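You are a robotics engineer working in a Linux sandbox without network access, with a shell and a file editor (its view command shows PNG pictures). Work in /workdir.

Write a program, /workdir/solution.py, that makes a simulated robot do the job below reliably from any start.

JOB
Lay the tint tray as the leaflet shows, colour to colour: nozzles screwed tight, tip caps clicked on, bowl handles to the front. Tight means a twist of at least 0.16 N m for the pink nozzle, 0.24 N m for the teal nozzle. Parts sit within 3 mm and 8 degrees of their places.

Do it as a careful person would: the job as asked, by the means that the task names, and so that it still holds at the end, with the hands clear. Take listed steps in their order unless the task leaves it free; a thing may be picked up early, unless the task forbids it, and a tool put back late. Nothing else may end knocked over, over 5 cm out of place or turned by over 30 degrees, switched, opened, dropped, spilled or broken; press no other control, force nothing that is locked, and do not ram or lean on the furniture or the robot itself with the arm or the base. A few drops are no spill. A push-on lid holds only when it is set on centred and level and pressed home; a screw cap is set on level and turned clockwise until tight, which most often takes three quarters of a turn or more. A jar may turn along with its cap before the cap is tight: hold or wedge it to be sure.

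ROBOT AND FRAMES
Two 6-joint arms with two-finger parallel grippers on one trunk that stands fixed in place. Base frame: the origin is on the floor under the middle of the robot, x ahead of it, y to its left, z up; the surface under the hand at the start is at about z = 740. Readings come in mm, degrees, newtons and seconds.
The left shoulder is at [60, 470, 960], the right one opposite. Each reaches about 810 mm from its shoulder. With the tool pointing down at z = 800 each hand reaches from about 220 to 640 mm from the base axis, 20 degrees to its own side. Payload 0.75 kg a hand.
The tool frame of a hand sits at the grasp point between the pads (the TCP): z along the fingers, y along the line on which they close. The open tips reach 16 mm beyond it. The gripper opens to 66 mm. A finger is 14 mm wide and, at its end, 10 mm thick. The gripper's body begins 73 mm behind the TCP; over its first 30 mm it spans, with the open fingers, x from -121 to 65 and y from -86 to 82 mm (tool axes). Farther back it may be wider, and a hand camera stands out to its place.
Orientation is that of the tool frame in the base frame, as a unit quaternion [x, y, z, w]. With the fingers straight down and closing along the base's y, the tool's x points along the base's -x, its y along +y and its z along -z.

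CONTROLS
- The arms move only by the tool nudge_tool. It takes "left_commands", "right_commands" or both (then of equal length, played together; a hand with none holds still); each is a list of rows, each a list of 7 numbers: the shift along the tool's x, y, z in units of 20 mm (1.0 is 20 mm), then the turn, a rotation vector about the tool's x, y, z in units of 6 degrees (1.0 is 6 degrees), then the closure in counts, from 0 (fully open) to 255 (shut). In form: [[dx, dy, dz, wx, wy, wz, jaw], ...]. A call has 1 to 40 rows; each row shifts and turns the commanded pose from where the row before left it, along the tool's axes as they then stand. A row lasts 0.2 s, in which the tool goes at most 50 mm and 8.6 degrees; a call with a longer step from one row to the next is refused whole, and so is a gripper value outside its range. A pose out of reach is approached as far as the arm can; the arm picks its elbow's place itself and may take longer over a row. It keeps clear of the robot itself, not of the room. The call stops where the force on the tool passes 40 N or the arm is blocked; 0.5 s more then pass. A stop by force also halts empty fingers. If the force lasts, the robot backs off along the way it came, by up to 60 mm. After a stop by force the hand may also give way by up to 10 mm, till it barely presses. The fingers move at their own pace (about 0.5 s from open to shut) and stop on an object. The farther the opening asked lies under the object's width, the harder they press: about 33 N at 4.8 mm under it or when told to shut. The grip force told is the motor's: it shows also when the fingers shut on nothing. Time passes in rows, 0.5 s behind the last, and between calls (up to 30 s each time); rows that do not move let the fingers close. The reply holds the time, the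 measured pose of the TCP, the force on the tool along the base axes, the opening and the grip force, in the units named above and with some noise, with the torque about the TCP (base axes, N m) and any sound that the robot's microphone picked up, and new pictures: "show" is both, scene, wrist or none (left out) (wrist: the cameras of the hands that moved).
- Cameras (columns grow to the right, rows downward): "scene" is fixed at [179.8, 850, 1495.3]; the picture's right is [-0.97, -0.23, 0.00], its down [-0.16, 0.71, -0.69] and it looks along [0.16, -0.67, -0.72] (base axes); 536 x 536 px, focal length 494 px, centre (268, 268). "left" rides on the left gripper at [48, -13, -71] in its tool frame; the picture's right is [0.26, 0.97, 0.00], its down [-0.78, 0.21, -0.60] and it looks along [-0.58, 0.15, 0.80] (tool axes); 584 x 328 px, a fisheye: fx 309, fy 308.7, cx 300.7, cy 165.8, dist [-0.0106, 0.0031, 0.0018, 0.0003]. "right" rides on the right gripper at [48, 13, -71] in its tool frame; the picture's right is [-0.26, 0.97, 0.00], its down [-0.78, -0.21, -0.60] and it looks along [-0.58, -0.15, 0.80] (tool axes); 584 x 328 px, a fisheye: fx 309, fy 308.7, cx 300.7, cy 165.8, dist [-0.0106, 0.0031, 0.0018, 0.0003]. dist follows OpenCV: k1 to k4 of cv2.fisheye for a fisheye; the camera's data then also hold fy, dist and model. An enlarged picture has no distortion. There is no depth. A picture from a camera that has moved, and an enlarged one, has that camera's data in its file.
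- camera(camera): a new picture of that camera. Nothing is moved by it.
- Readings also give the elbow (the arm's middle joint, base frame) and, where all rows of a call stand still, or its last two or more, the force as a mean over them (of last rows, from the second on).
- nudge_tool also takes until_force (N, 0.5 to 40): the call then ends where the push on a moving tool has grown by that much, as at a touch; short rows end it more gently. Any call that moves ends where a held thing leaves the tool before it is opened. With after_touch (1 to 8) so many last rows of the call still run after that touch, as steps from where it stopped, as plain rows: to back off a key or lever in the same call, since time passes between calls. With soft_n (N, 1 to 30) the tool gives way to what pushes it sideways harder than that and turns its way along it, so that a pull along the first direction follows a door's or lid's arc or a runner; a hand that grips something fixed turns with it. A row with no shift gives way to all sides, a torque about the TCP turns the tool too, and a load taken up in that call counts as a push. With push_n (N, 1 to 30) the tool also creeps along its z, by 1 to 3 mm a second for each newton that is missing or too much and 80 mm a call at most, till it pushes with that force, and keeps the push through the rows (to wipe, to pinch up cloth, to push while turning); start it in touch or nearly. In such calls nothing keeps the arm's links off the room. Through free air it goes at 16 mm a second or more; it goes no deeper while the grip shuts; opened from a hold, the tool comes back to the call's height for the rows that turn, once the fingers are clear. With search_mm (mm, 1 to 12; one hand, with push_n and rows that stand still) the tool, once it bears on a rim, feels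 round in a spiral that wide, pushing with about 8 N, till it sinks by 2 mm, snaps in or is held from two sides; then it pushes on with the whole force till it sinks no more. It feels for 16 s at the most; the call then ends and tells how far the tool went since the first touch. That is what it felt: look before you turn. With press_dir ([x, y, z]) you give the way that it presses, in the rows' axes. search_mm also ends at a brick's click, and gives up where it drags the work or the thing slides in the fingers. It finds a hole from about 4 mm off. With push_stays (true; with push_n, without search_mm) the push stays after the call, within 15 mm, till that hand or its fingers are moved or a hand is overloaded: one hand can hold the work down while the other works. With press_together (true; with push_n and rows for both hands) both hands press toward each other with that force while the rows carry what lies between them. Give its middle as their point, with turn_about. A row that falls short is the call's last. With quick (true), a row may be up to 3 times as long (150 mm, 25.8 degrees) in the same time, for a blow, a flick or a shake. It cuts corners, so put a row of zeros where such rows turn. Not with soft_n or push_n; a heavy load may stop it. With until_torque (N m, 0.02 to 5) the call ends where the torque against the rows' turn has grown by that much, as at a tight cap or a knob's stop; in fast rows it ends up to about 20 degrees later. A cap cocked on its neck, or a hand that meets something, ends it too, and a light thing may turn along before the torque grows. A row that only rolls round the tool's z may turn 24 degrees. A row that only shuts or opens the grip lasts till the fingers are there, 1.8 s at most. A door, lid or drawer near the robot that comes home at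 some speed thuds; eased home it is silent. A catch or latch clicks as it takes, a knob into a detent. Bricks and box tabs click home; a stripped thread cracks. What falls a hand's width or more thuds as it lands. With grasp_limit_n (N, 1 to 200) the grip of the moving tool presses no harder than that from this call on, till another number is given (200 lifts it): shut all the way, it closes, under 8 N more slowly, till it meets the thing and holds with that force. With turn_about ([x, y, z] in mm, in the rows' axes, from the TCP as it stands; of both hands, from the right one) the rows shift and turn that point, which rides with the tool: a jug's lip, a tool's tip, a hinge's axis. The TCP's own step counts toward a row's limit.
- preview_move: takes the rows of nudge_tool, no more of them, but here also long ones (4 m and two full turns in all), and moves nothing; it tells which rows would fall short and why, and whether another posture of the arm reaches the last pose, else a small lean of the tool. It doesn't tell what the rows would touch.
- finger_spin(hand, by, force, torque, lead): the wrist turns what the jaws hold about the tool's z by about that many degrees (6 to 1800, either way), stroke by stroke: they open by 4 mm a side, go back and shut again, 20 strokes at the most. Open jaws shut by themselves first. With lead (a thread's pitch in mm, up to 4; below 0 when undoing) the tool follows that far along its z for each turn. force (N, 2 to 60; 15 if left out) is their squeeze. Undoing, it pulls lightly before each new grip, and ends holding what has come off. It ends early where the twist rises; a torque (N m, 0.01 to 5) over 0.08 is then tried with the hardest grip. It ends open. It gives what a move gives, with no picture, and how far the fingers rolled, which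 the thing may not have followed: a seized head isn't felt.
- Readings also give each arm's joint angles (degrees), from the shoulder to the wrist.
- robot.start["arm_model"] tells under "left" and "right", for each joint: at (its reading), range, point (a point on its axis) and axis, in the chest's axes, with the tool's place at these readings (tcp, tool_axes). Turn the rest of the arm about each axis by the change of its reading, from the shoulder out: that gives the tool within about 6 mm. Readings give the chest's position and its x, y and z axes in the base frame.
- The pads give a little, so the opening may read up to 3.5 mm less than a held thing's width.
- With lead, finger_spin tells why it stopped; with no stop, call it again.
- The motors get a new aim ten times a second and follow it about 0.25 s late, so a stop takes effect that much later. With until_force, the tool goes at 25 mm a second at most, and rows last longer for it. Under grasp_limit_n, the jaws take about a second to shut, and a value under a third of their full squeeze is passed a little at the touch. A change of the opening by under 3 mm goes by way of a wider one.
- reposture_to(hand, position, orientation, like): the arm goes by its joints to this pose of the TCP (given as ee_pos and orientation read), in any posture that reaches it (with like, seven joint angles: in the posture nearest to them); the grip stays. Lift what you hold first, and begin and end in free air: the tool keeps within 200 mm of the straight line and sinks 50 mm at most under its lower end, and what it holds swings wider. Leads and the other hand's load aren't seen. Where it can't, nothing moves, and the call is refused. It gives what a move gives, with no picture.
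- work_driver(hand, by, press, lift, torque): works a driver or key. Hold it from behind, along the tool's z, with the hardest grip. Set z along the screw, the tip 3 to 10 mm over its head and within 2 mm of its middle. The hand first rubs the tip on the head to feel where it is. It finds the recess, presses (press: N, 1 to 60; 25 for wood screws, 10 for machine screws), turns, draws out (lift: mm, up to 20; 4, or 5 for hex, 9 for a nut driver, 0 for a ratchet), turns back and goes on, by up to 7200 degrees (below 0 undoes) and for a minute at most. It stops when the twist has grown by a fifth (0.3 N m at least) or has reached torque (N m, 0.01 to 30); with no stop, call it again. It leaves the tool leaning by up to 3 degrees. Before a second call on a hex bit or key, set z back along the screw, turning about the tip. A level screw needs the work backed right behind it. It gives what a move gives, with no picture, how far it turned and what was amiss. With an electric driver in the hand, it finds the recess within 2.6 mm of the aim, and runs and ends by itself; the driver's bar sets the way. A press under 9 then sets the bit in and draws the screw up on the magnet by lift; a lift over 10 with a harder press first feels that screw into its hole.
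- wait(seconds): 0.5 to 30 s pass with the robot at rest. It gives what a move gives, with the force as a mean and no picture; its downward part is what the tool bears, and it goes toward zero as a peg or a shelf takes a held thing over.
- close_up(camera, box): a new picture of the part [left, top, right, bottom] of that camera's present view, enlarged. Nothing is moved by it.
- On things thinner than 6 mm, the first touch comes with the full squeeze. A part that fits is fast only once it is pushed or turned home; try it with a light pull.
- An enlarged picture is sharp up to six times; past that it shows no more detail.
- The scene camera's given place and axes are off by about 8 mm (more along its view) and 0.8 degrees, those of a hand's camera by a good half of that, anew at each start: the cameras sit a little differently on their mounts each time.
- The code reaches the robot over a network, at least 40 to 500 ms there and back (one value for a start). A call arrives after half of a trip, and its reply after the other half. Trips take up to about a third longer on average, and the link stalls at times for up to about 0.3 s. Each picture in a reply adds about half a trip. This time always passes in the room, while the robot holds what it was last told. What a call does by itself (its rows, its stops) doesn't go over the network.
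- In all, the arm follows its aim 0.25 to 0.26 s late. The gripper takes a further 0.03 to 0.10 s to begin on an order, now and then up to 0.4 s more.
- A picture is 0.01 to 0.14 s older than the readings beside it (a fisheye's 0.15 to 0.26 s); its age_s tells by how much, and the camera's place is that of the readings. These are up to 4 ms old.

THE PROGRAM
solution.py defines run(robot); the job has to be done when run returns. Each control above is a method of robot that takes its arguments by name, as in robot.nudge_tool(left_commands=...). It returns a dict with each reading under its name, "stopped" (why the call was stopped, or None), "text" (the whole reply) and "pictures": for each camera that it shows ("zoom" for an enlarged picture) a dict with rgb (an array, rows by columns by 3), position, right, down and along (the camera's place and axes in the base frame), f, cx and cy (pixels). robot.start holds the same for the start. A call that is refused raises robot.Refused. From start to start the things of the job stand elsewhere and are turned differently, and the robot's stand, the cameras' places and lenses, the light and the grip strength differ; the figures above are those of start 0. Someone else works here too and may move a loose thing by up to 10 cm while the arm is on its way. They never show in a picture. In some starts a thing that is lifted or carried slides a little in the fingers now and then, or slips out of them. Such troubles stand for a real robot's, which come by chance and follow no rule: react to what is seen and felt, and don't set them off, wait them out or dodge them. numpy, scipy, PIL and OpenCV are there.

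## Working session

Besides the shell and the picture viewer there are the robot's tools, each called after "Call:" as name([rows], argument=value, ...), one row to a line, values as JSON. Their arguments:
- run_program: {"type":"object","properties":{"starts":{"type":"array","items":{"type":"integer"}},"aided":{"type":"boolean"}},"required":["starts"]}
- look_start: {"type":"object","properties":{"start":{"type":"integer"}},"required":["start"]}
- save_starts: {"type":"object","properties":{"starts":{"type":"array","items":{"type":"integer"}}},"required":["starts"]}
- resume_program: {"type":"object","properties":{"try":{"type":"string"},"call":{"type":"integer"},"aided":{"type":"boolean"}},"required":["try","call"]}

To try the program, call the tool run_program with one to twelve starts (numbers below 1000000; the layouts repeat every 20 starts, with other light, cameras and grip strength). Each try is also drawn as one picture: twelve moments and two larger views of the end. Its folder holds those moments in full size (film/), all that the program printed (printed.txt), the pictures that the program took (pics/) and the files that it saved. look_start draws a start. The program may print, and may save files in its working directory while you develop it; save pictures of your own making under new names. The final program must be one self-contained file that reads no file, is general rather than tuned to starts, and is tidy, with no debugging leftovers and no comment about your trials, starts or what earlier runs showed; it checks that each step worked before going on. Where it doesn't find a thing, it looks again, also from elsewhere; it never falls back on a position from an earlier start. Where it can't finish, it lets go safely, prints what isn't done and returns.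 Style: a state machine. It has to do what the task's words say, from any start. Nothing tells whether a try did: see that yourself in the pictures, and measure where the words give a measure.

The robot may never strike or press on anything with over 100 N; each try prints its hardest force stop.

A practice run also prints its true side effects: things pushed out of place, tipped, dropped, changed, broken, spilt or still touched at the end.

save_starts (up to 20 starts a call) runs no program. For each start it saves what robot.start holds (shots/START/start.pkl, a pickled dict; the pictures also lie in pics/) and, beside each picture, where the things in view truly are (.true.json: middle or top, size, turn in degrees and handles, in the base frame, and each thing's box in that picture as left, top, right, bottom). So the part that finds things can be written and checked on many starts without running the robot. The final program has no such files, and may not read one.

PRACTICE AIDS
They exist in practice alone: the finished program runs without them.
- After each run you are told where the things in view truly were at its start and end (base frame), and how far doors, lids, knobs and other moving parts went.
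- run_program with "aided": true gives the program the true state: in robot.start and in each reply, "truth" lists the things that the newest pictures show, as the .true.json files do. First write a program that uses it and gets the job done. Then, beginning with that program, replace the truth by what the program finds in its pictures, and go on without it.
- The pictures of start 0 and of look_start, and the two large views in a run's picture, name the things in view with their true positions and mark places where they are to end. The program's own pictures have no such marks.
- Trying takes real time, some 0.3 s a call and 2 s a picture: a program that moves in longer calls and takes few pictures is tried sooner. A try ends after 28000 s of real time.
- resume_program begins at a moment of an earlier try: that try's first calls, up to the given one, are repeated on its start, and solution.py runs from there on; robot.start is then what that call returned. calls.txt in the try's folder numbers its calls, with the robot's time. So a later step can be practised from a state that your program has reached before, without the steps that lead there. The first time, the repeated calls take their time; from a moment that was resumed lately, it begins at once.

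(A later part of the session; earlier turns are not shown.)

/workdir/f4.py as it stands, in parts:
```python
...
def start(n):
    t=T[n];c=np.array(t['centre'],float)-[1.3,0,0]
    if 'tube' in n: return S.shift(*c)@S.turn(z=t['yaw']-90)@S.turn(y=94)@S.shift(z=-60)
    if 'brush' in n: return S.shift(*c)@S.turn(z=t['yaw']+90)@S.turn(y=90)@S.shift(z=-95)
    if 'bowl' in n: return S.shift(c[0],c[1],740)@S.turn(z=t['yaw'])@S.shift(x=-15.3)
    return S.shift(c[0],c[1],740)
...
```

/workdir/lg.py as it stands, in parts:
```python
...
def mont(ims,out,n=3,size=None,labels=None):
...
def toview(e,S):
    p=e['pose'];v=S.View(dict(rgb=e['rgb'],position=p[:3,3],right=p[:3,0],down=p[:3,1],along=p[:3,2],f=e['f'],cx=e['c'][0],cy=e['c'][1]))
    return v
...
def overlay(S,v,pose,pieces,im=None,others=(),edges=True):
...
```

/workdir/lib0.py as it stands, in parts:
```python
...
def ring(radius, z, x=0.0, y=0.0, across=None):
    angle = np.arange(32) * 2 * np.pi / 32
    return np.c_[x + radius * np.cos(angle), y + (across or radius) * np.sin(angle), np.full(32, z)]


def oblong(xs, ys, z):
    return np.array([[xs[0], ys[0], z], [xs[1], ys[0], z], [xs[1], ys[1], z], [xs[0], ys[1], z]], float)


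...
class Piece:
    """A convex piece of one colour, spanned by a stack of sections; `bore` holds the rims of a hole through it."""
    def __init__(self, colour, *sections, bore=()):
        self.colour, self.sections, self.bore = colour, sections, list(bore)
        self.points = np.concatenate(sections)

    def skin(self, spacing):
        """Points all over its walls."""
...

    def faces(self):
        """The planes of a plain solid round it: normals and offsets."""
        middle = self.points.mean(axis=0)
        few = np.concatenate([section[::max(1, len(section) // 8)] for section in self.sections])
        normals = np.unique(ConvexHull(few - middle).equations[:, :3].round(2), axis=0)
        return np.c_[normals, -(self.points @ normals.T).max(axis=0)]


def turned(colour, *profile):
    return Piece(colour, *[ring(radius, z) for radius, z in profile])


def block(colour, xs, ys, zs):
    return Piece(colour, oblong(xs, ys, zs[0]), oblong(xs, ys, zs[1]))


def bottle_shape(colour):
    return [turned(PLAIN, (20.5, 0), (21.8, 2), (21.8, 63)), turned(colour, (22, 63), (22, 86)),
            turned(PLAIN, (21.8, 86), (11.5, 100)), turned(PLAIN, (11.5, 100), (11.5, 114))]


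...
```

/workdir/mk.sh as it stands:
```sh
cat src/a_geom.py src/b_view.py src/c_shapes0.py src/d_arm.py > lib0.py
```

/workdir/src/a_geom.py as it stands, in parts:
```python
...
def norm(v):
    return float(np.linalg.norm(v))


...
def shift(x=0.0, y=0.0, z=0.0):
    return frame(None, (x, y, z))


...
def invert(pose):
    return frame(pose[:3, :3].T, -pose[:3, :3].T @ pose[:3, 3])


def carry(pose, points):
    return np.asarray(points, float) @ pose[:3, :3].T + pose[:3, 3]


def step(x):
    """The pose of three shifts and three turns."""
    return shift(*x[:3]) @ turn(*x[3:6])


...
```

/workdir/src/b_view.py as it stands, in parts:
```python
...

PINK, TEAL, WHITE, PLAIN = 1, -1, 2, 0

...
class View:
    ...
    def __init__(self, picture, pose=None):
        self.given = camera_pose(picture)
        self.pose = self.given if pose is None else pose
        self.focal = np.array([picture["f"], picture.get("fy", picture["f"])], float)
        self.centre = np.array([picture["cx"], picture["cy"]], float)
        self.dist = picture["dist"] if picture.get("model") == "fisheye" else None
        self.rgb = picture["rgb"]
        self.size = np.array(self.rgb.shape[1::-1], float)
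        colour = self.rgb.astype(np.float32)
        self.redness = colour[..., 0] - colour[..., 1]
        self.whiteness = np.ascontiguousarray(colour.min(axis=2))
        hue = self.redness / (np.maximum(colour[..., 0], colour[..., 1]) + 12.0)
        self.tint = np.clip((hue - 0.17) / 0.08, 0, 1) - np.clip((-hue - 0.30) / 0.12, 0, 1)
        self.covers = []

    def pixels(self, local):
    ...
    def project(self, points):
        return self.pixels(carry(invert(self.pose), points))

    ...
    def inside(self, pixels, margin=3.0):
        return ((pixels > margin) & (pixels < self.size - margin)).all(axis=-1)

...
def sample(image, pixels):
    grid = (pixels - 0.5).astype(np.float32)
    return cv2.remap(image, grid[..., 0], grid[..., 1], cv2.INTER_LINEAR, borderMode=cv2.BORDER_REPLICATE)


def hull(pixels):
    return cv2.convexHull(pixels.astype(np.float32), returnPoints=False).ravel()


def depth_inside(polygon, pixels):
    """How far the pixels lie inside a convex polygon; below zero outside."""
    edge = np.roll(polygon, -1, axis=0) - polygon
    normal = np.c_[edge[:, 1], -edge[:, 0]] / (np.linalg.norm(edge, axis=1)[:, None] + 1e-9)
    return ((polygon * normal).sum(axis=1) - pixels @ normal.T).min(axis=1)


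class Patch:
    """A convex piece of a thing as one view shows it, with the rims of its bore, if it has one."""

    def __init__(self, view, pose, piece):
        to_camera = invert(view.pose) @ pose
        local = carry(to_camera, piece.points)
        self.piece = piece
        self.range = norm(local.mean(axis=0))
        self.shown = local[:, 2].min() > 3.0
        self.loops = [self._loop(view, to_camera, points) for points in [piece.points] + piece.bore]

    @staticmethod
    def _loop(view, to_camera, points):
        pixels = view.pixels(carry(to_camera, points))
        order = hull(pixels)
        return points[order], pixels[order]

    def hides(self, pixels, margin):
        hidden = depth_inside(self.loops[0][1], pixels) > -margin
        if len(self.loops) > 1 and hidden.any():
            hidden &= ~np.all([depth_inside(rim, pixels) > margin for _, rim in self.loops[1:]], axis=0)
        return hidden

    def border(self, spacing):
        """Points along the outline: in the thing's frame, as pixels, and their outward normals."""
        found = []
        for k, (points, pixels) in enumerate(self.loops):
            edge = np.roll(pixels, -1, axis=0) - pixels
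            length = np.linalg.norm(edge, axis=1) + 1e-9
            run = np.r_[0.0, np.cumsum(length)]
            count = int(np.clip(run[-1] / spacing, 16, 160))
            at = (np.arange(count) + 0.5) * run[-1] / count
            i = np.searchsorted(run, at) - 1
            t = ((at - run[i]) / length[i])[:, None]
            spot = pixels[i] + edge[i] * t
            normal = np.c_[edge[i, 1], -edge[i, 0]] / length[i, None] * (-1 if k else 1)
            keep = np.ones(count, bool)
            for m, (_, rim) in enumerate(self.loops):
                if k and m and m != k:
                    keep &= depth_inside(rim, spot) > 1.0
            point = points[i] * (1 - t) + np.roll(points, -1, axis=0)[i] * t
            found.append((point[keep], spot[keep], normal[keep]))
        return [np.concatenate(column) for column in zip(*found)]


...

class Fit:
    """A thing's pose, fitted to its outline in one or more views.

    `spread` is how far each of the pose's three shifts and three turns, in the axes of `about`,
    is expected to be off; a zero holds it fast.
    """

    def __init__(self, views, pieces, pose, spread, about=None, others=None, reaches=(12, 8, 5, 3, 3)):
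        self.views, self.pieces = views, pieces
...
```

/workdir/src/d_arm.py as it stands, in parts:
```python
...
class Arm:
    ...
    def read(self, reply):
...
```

View /workdir/pics/a.png

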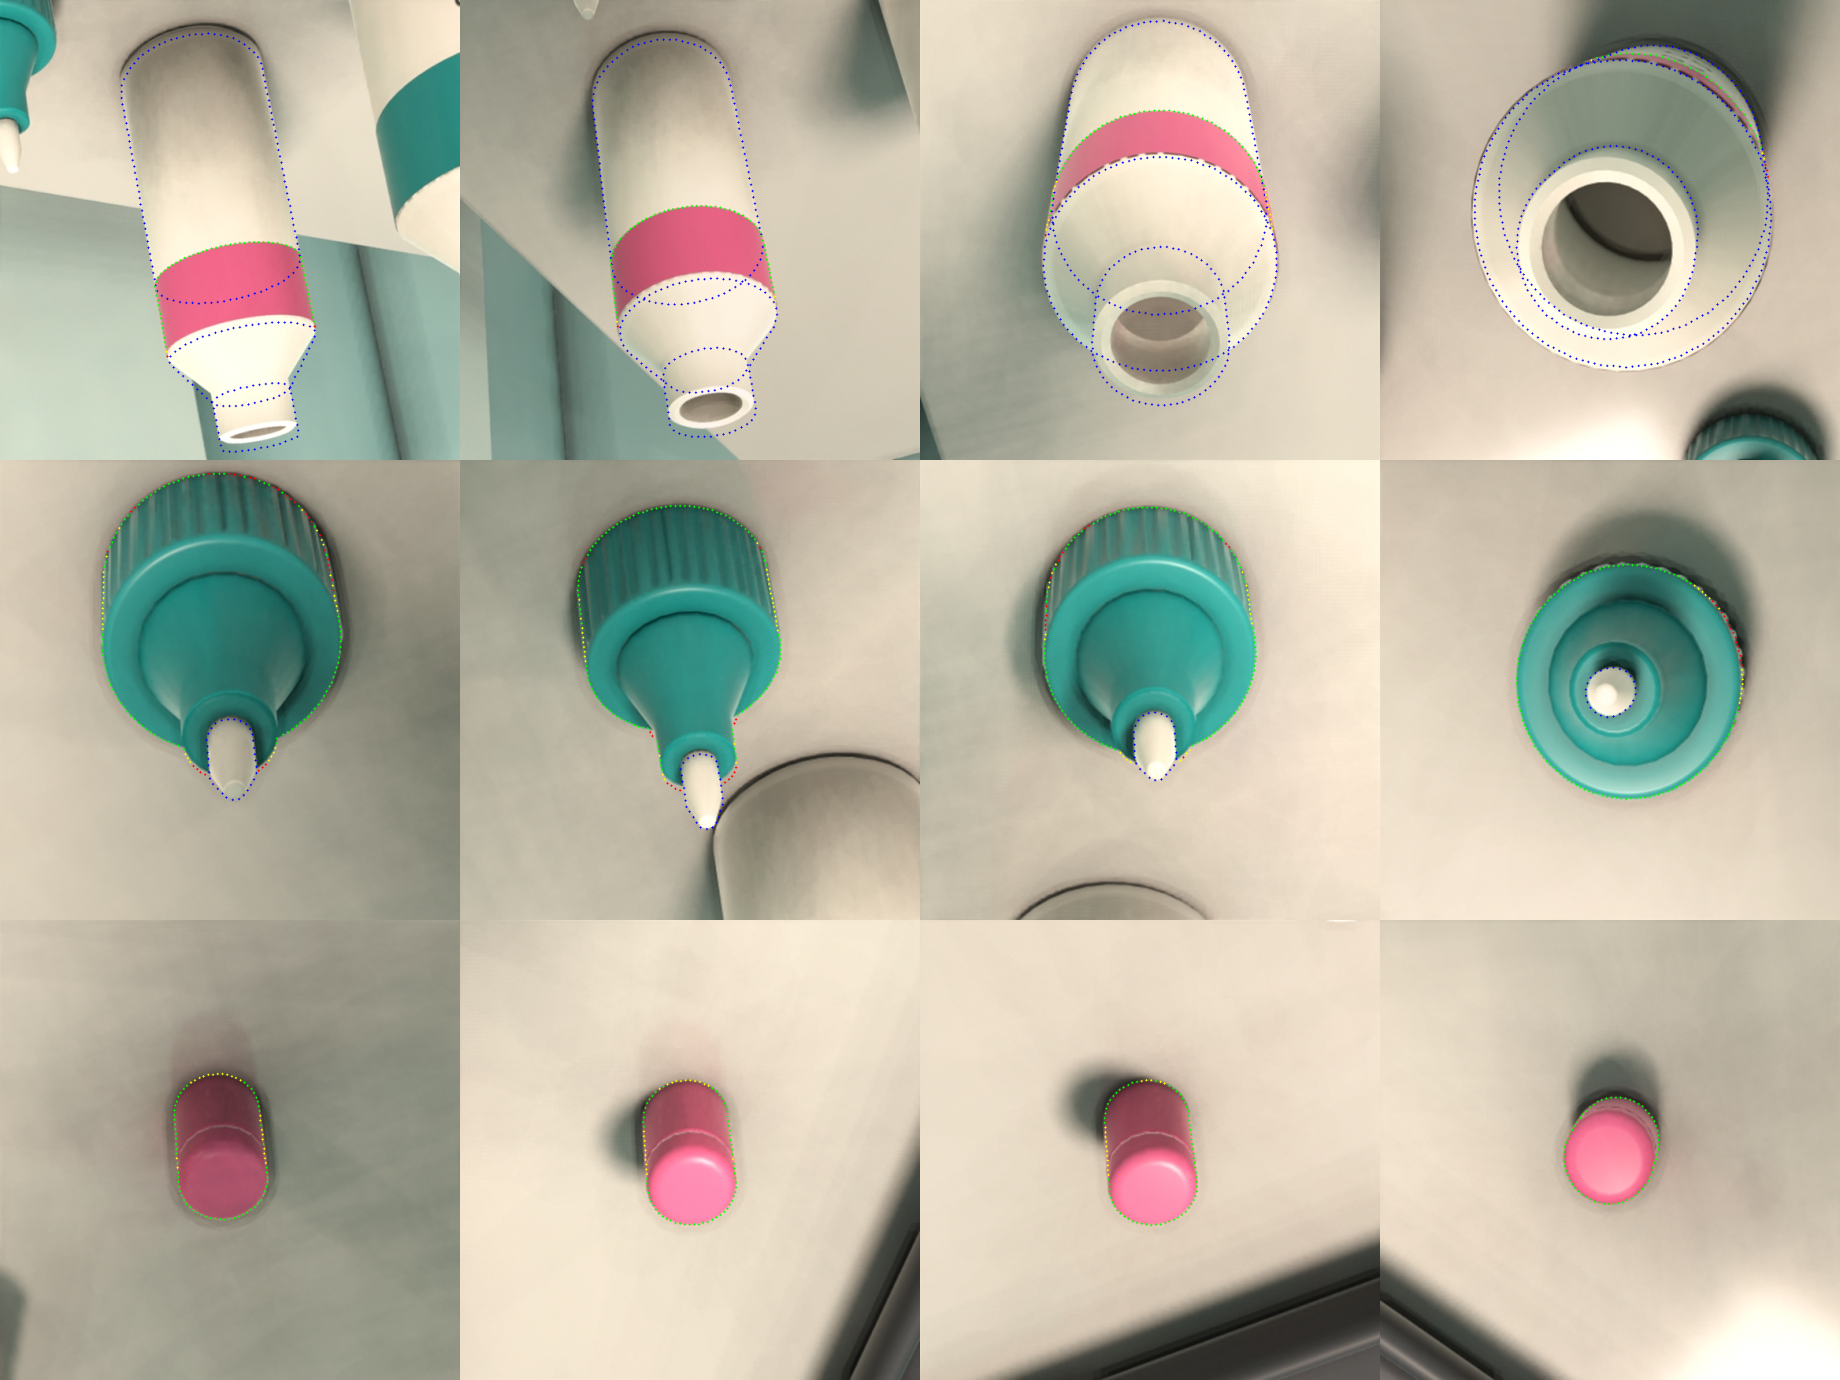

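View /workdir/pics/b.png

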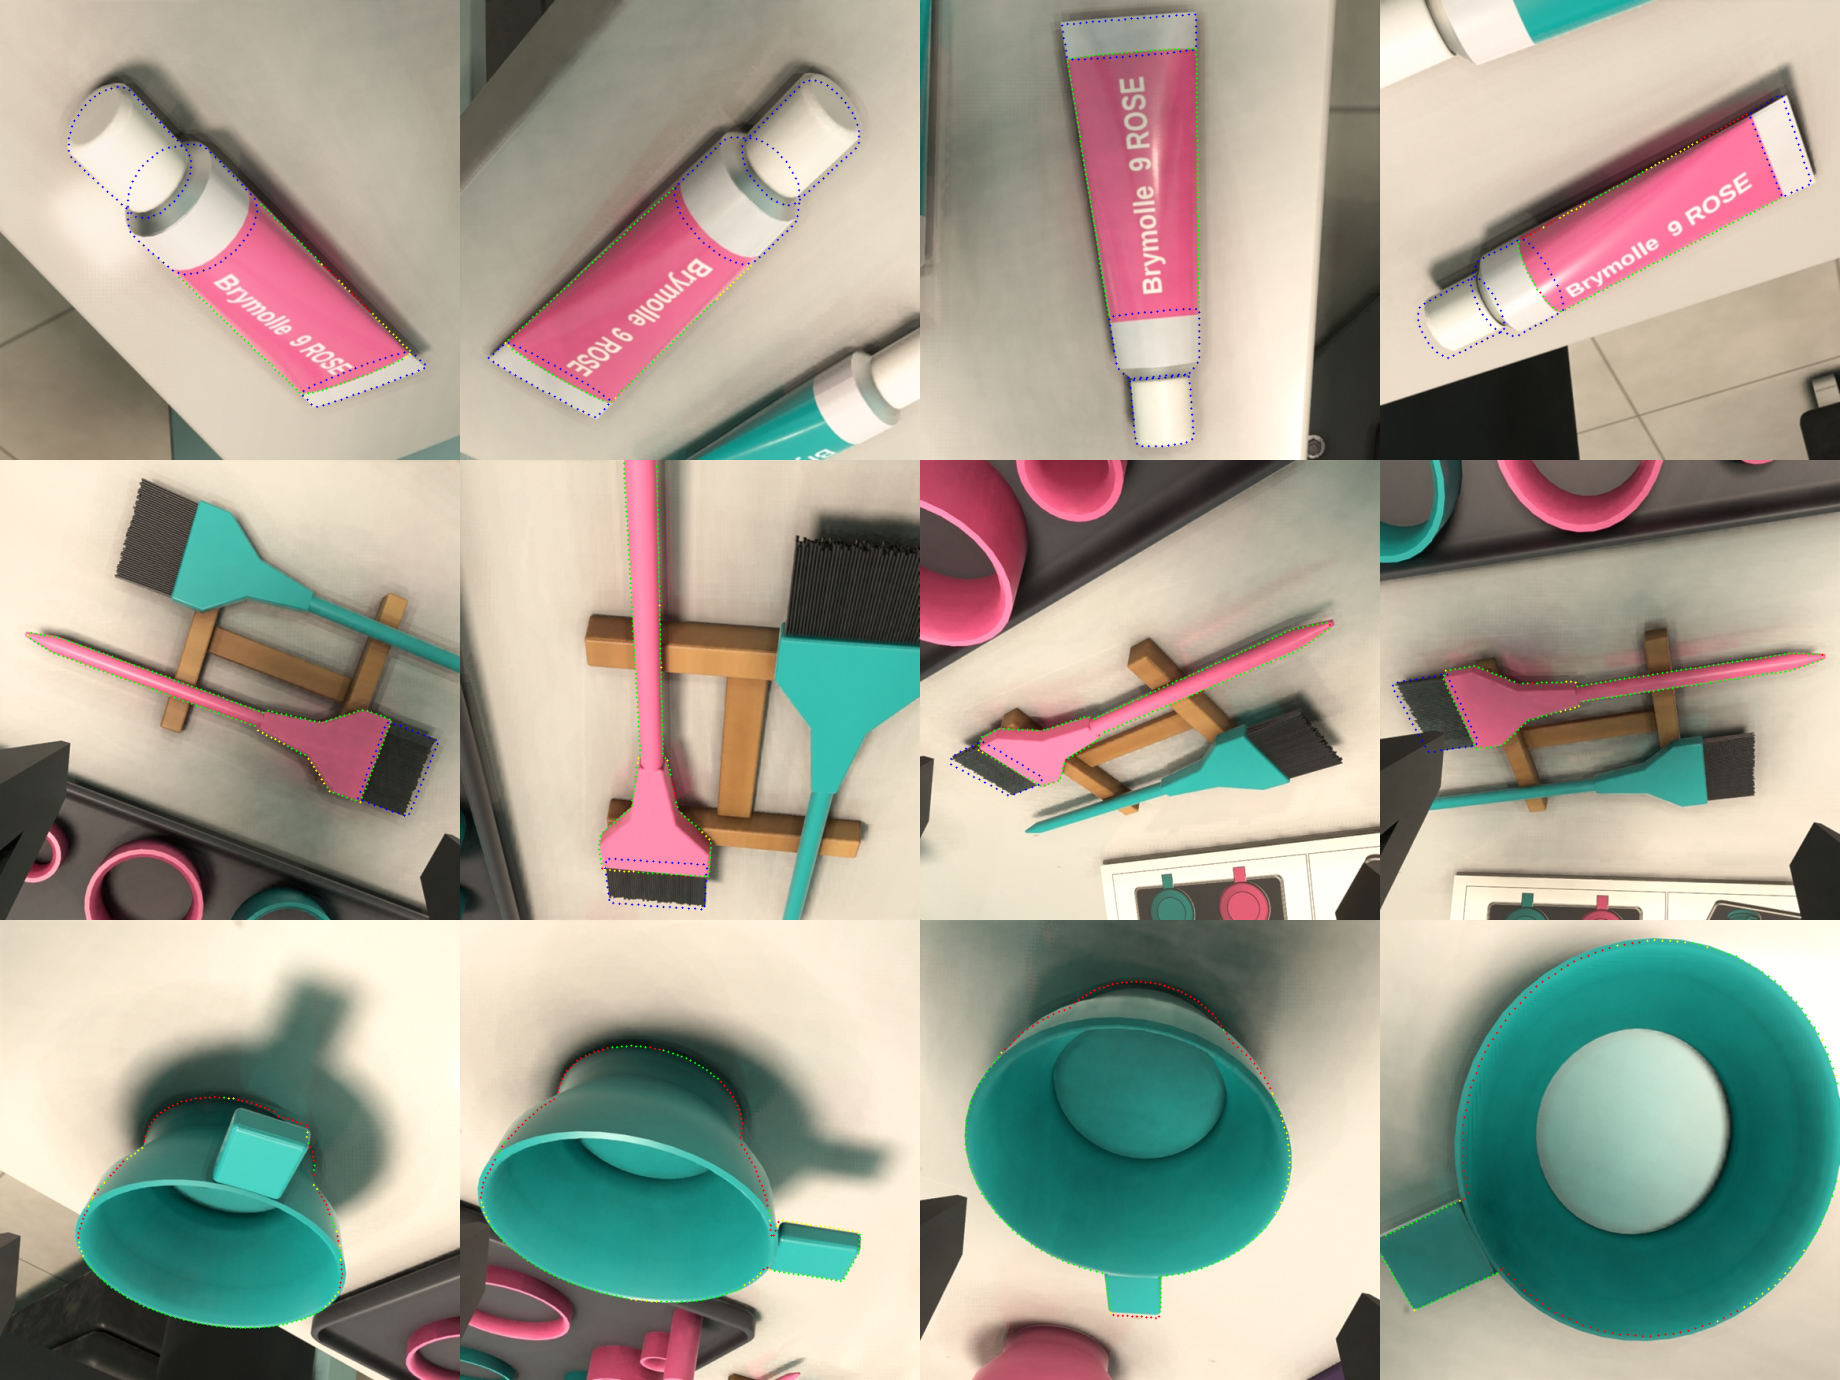

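```bash
cd /workdir && python - <<'E'
s=open('src/b_view.py').read()
a=s.index('class Patch:');b=s.index('class Fit:')
new='''class Patch:
    """A convex piece of a thing as one view shows it, with the rims of its bore, if it has one."""

    def __init__(self, view, pose, piece, slack):
        self.piece, self.colour, self.slack = piece, piece.colour, slack
        self.to_piece = invert(pose)
        eye = carry(self.to_piece, view.pose[:3, 3])
        self.front = piece.faces[piece.faces @ np.r_[eye, 1.0] > 0]
        self.loops = [self._loop(view, invert(view.pose) @ pose, points) for points in [piece.points] + piece.bore]
        self.low, self.high = self.loops[0][1].min(axis=0), self.loops[0][1].max(axis=0)

    @staticmethod
    def _loop(view, to_camera, points):
        pixels = view.pixels(carry(to_camera, points))
        order = cv2.convexHull(pixels.astype(np.float32), returnPoints=False).ravel()
        return points[order], pixels[order]

    def covers(self, pixels, margin):
        """Which pixels it fills, or misses by less than the margin."""
        filled = ((pixels > self.low - margin) & (pixels < self.high + margin)).all(axis=1)
        if filled.any():
            filled &= depth_inside(self.loops[0][1], pixels) > -margin
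            if len(self.loops) > 1:
                filled &= ~np.all([depth_inside(rim, pixels) > margin for _, rim in self.loops[1:]], axis=0)
        return filled

    def behind(self, points):
        """Which of these points of the room it cannot hide, since it lies behind them."""
        return (carry(self.to_piece, points) @ self.front[:, :3].T + self.front[:, 3] > -0.3).any(axis=1)

    def hides(self, points, pixels):
        hidden = self.covers(pixels, self.slack)
        if len(self.loops) > 1:
            hidden &= depth_inside(self.loops[-1][1], pixels) < self.slack
        return hidden & ~self.behind(points) if hidden.any() else hidden

    def border(self, spacing):
        """Points along the outline: in the thing's frame, as pixels, and their outward normals."""
        found = []
        for k, (points, pixels) in enumerate(self.loops):
            edge = np.roll(pixels, -1, axis=0) - pixels
            length = np.linalg.norm(edge, axis=1) + 1e-9
            run = np.r_[0.0, np.cumsum(length)]
            count = int(np.clip(run[-1] / spacing, 16, 160))
            at = (np.arange(count) + 0.5) * run[-1] / count
            i = np.searchsorted(run, at) - 1
            t = ((at - run[i]) / length[i])[:, None]
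            spot = pixels[i] + edge[i] * t
            normal = np.c_[edge[i, 1], -edge[i, 0]] / length[i, None] * (-1 if k else 1)
            keep = np.ones(count, bool)
            for m, (_, rim) in enumerate(self.loops):
                if k and m and m != k:
                    keep &= depth_inside(rim, spot) > 1.0
            point = points[i] * (1 - t) + np.roll(points, -1, axis=0)[i] * t
            found.append((point[keep], spot[keep], normal[keep]))
        return [np.concatenate(column) for column in zip(*found)]


def patches(view, pose, pieces, slack=2.0):
    """The pieces that lie in front of the camera and in its picture."""
    ahead = invert(view.pose)[2] @ pose
    found = [Patch(view, pose, piece, slack) for piece in pieces if (piece.points @ ahead[:3] + ahead[3]).max() > 30]
    return [patch for patch in found if (patch.high > 0).all() and (patch.low < view.size).all()]


def outline(view, pose, pieces, others=(), spacing=6.0):
    """The visible colour borders of a thing: its points, their pixels, their normals and colours."""
    own = patches(view, pose, pieces)
    found = [(np.zeros((0, 3)), np.zeros((0, 2)), np.zeros((0, 2)), np.zeros(0))]
    for patch in own:
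        point, spot, normal = patch.border(spacing)
        place, colour = carry(pose, point), np.full(len(point), patch.colour)
        rest = [other for other in own if other is not patch]
        if patch.colour == PLAIN:
            for other in rest:
                if other.colour in (PINK, TEAL):
                    colour[other.covers(spot + 2.0 * normal, -1.0) & other.behind(place)] = other.colour
        keep = view.inside(spot) & (colour != PLAIN)
        for other in rest + list(others):
            if not keep.any():
                break
            if other.colour == patch.colour != PLAIN:
                keep &= ~other.covers(spot + 2.0 * normal, other.slack - 1.5)
            keep &= ~other.hides(place, spot)
        found.append((point[keep], spot[keep], normal[keep] * (-1 if patch.colour == PLAIN else 1), colour[keep]))
    return [np.concatenate(column) for column in zip(*found)]


def find_edges(view, spot, normal, colour, reach):
    """How far along each normal the picture's colour border lies, and whether there is one."""
    offsets = np.arange(-reach - 3.0, reach + 4.0)
    pixels = spot[:, None] + normal[:, None] * offsets[None, :, None]
    dark = (colour == DARK)[:, None]
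    profile = np.where(dark, -sample(view.whiteness, pixels), sample(view.redness, pixels) * colour[:, None])
    fall = -gaussian_filter1d(profile, 1.0, axis=1, order=1)[:, 2:-2]
    inner, outer, offsets = profile[:, 1:-5], profile[:, 5:-1], offsets[2:-2]
    peak = (fall[:, 1:-1] >= fall[:, :-2]) & (fall[:, 1:-1] > fall[:, 2:])
    peak &= np.where(dark, inner > 0.9 * outer, (inner > 12) & (outer < 0.55 * inner + 2))
    merit = np.where(peak, np.minimum(fall[:, 1:-1], 15) * np.exp(-0.5 * (offsets[1:-1] / (0.8 * reach)) ** 2), 0)
    k, rows = merit.argmax(axis=1) + 1, np.arange(len(spot))
    before, top, after = fall[rows, k - 1], fall[rows, k], fall[rows, k + 1]
    offset = offsets[k] + 0.5 * (before - after) / np.minimum(before - 2 * top + after, -1e-6)
    return offset, (merit.max(axis=1) > 2) & view.inside(spot + normal * offset[:, None])


'''
s=s[:a]+new+s[b:]
s=s.replace('PINK, TEAL, WHITE, PLAIN','PINK, TEAL, DARK, PLAIN').replace('        self.covers = []\n','')
a=s.index('def hull(');b=s.index('def depth_inside')
s=s[:a]+s[b:]
open('src/b_view.py','w').write(s)
s=open('src/c_shapes.py').read()
s=s.replace('''        self.points = np.concatenate(sections)
''','''        self.points = np.concatenate(sections)
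        self.faces = self._faces()
''').replace('def faces(self)','def _faces(self)')
s=s.replace("turned(PLAIN, (11.5, 100), (11.5, 114))]","turned(PLAIN, (11.5, 100), (11.5, 114)),\n            turned(DARK, (8.4, 113.8), (8.4, 114))]")
open('src/c_shapes.py','w').write(s)
E
cat src/a_geom.py src/b_view.py src/c_shapes.py > lib0.py
cat > f5.py <<'E'
from lg import *
import lib0 as S
from lib0 import turned,block,Piece,ring,oblong,PLAIN,DARK
from scipy.optimize import least_squares
from scipy.spatial import cKDTree
np.set_printoptions(precision=2,suppress=True,linewidth=150)
exec(open('f4.py').read().split("for n,f in")[0].split("import lib0 as S")[1])
def bottle(c,p): return [turned(PLAIN,(20.5,0),(21.8,2),(21.8,p[1])),turned(c,(p[0],p[1]),(p[0],p[2])),turned(PLAIN,(p[0],p[2]),(11.5,100)),turned(PLAIN,(11.5,100),(11.5,114)),turned(DARK,(p[3],113.8),(p[3],114))]
def nozzle(c,p): return [turned(c,(p[0],0),(p[0],p[1]),(14.7,p[1]+1)),turned(c,(11,18),(p[2],32)),turned(c,(p[2],32),(p[3],p[4])),turned(PLAIN,(p[5],p[4]),(p[5],46),(1.3,50))]
def cap(c,p): return [turned(c,(p[0],0),(p[1],17),(p[2],18))]
def tube(c,p):
    def sec(z):
        t=(z-24)/96;return ring(p[0]-(p[0]-p[1])*t,z,across=p[0]+(p[2]-p[0])*t)
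    return [turned(PLAIN,(8,0),(9,1),(9,20)),Piece(PLAIN,ring(9,20),sec(24),sec(p[3])),Piece(c,sec(p[3]),sec(111)),Piece(PLAIN,sec(111),sec(120))]
def brush(c,p):
    sec=lambda h,z:oblong((-p[0],p[0]),(-h,h),z)
    return [turned(c,(1,0),(p[1],12),(p[1],107)),Piece(c,sec(p[2],107),sec(p[3],p[4])),Piece(c,sec(p[3],p[4]),sec(p[5],p[6]),sec(p[5],p[7])),block(PLAIN,(-2,2),(-19,19),(p[7],190))]
def bowl(c,p): return [turned(c,(p[0],0),(p[0],p[1])),turned(c,(p[0],p[1]),(p[2],27),(p[3],40),(p[4],p[5])),block(c,(53,p[6]),(-p[7],p[7]),(p[8],p[9]))]
for n,f,p in(('pink banded bottle',bottle,[22,64.5,86,8.4]),('teal nozzle',nozzle,[15.5,17,5.9,5.7,39,2.8]),('pink tip cap',cap,[6,6,5.2]),('pink tint tube',tube,[12.5,.7,19,39]),('pink colour brush',brush,[3.2,3.5,4.5,8,133,20,150,164]),('teal colour bowl',bowl,[36,13,45,50.5,52.5,52,82,11,43,51])):
    V=[toview(e,S) for e in L if e['tag']==n];c=1 if 'pink' in n else -1;P=start(n);p=np.array(p,float);p0=p.copy()
    sp=np.array([5,5,5,5,5,15] if 'tube' in n or 'brush' in n else [5,5,.01,.01,.01,5 if 'bowl' in n else .01])
    P=S.Fit(V,f(c,p),P,sp,reaches=(25,18,12,8,5,3)).pose
    D=np.array([S.Fit([v],f(c,p),P,[1,1,1,0,0,0],reaches=(12,8,5,3)).x[:3] for v in V]);x=np.zeros(6)
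    for it in range(4):
        pc=f(c,p);J=[];r=[];N=len(p)+6+3*len(V)
        for k,v in enumerate(V):
            pose=P@S.step(x)@S.shift(*D[k]);pt,s_,nn,col=S.outline(v,pose,pc);off,g=S.find_edges(v,s_,nn,col,8 if it<2 else 4)
            pt,s_,nn,off=pt[g],s_[g],nn[g],off[g];j=np.zeros((len(pt),N))
            for i in range(len(p)):
                q=p.copy();q[i]+=.1;_,s2,n2,_=S.outline(v,pose,f(c,q),spacing=2);d,m=cKDTree(np.c_[s2,n2*20]).query(np.c_[s_,nn*20])
                _,s1,n1,_=S.outline(v,pose,pc,spacing=2);d1,m1=cKDTree(np.c_[s1,n1*20]).query(np.c_[s_,nn*20])
                j[:,i]=np.where(d<8,(((s2[m]-s_)*n2[m]).sum(1)-((s1[m1]-s_)*n1[m1]).sum(1))/.1,0).clip(-12,12)
            for i in range(6):
                dd=((v.project(S.carry(pose@S.step(np.eye(6)[i]*.01),pt))-v.project(S.carry(pose,pt)))*nn).sum(1)/.01;j[:,len(p)+i]=dd
                if i<3:j[:,len(p)+6+3*k+i]=dd
            J.append(j);r.append(-off)
        J=np.concatenate(J);r=np.concatenate(r);z=np.r_[p-p0,x,D.ravel()];pr=1/np.r_[np.full(len(p),1.5),sp,np.full(D.size,.6)]**2;ch=np.zeros(N)
        for _ in range(5):
            w=.25/(1+(r+J@ch)**2);ch=-np.linalg.solve(J.T@(J*w[:,None])+np.diag(pr),J.T@(w*r)+pr*z)
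        p=p+ch[:len(p)];x=x+ch[len(p):len(p)+6];D=D+ch[len(p)+6:].reshape(-1,3)
    print(n,p,np.median(abs(r+J@ch)),x,'\n',D.ravel())
    for k,v in enumerate(V[:4]): ims.append(overlay(S,v,P@S.step(x)@S.shift(*D[k]),f(c,p)))
mont(ims[:8]+ims[20:],'pics/a.png',4,440)
E
python f5.py
```

```text
pink banded bottle [22.19 65.96 86.91  8.44] 0.22824743905383804 [-0.54  0.42 -0.    0.    0.   -0.  ] 
 [ 0.33  0.15 -0.45  0.11  0.23 -0.51 -0.9  -0.04  0.04  0.45 -0.33 -0.45]
teal nozzle [15.44 16.86  5.86  5.65 37.93  2.79] 0.3043792050452605 [ 0.12 -0.13 -0.    0.    0.    0.  ] 
 [-0.18  0.35  0.22  0.12 -0.05 -0.19 -0.44 -0.18 -0.03  0.5  -0.11 -0.32]
pink tip cap [6.08 6.01 5.2 ] 0.6150651437305119 [ 0.03  0.07 -0.    0.   -0.   -0.  ] 
 [-0.26  0.21 -0.37 -0.09  0.04 -0.32 -0.02 -0.12 -0.38  0.37 -0.13  0.02]
pink tint tube [12.15  1.54 18.82 38.11] 0.24469334817078514 [-1.86 -0.03  0.28  0.05  1.26 -0.47] 
 [ 0.36 -0.22  0.02  0.11  0.17 -0.15 -0.59  0.29  0.36  0.1  -0.25 -0.22]
pink colour brush [  3.02   3.31   3.82   7.8  133.72  19.7  150.79 164.28] 0.1975569122412707 [ 0.34 -0.08 -0.89 -0.01 -0.16  1.9 ] 
 [ 0.17 -0.42 -0.62  0.21  0.11 -0.39 -0.27  0.14 -0.03 -0.22  0.24  0.35  0.11 -0.07  0.67]
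teal colour bowl [34.57 13.01 45.65 50.   53.93 51.6  81.21 11.25 44.43 51.02] 0.22481190180066873 [ 0.74  0.35  0.    0.    0.   -0.42] 
 [-0.26  0.33  0.49 -0.32 -0.11  0.48 -0.48 -0.49 -0.29  1.    0.04  0.02  0.07  0.24 -0.28]
```

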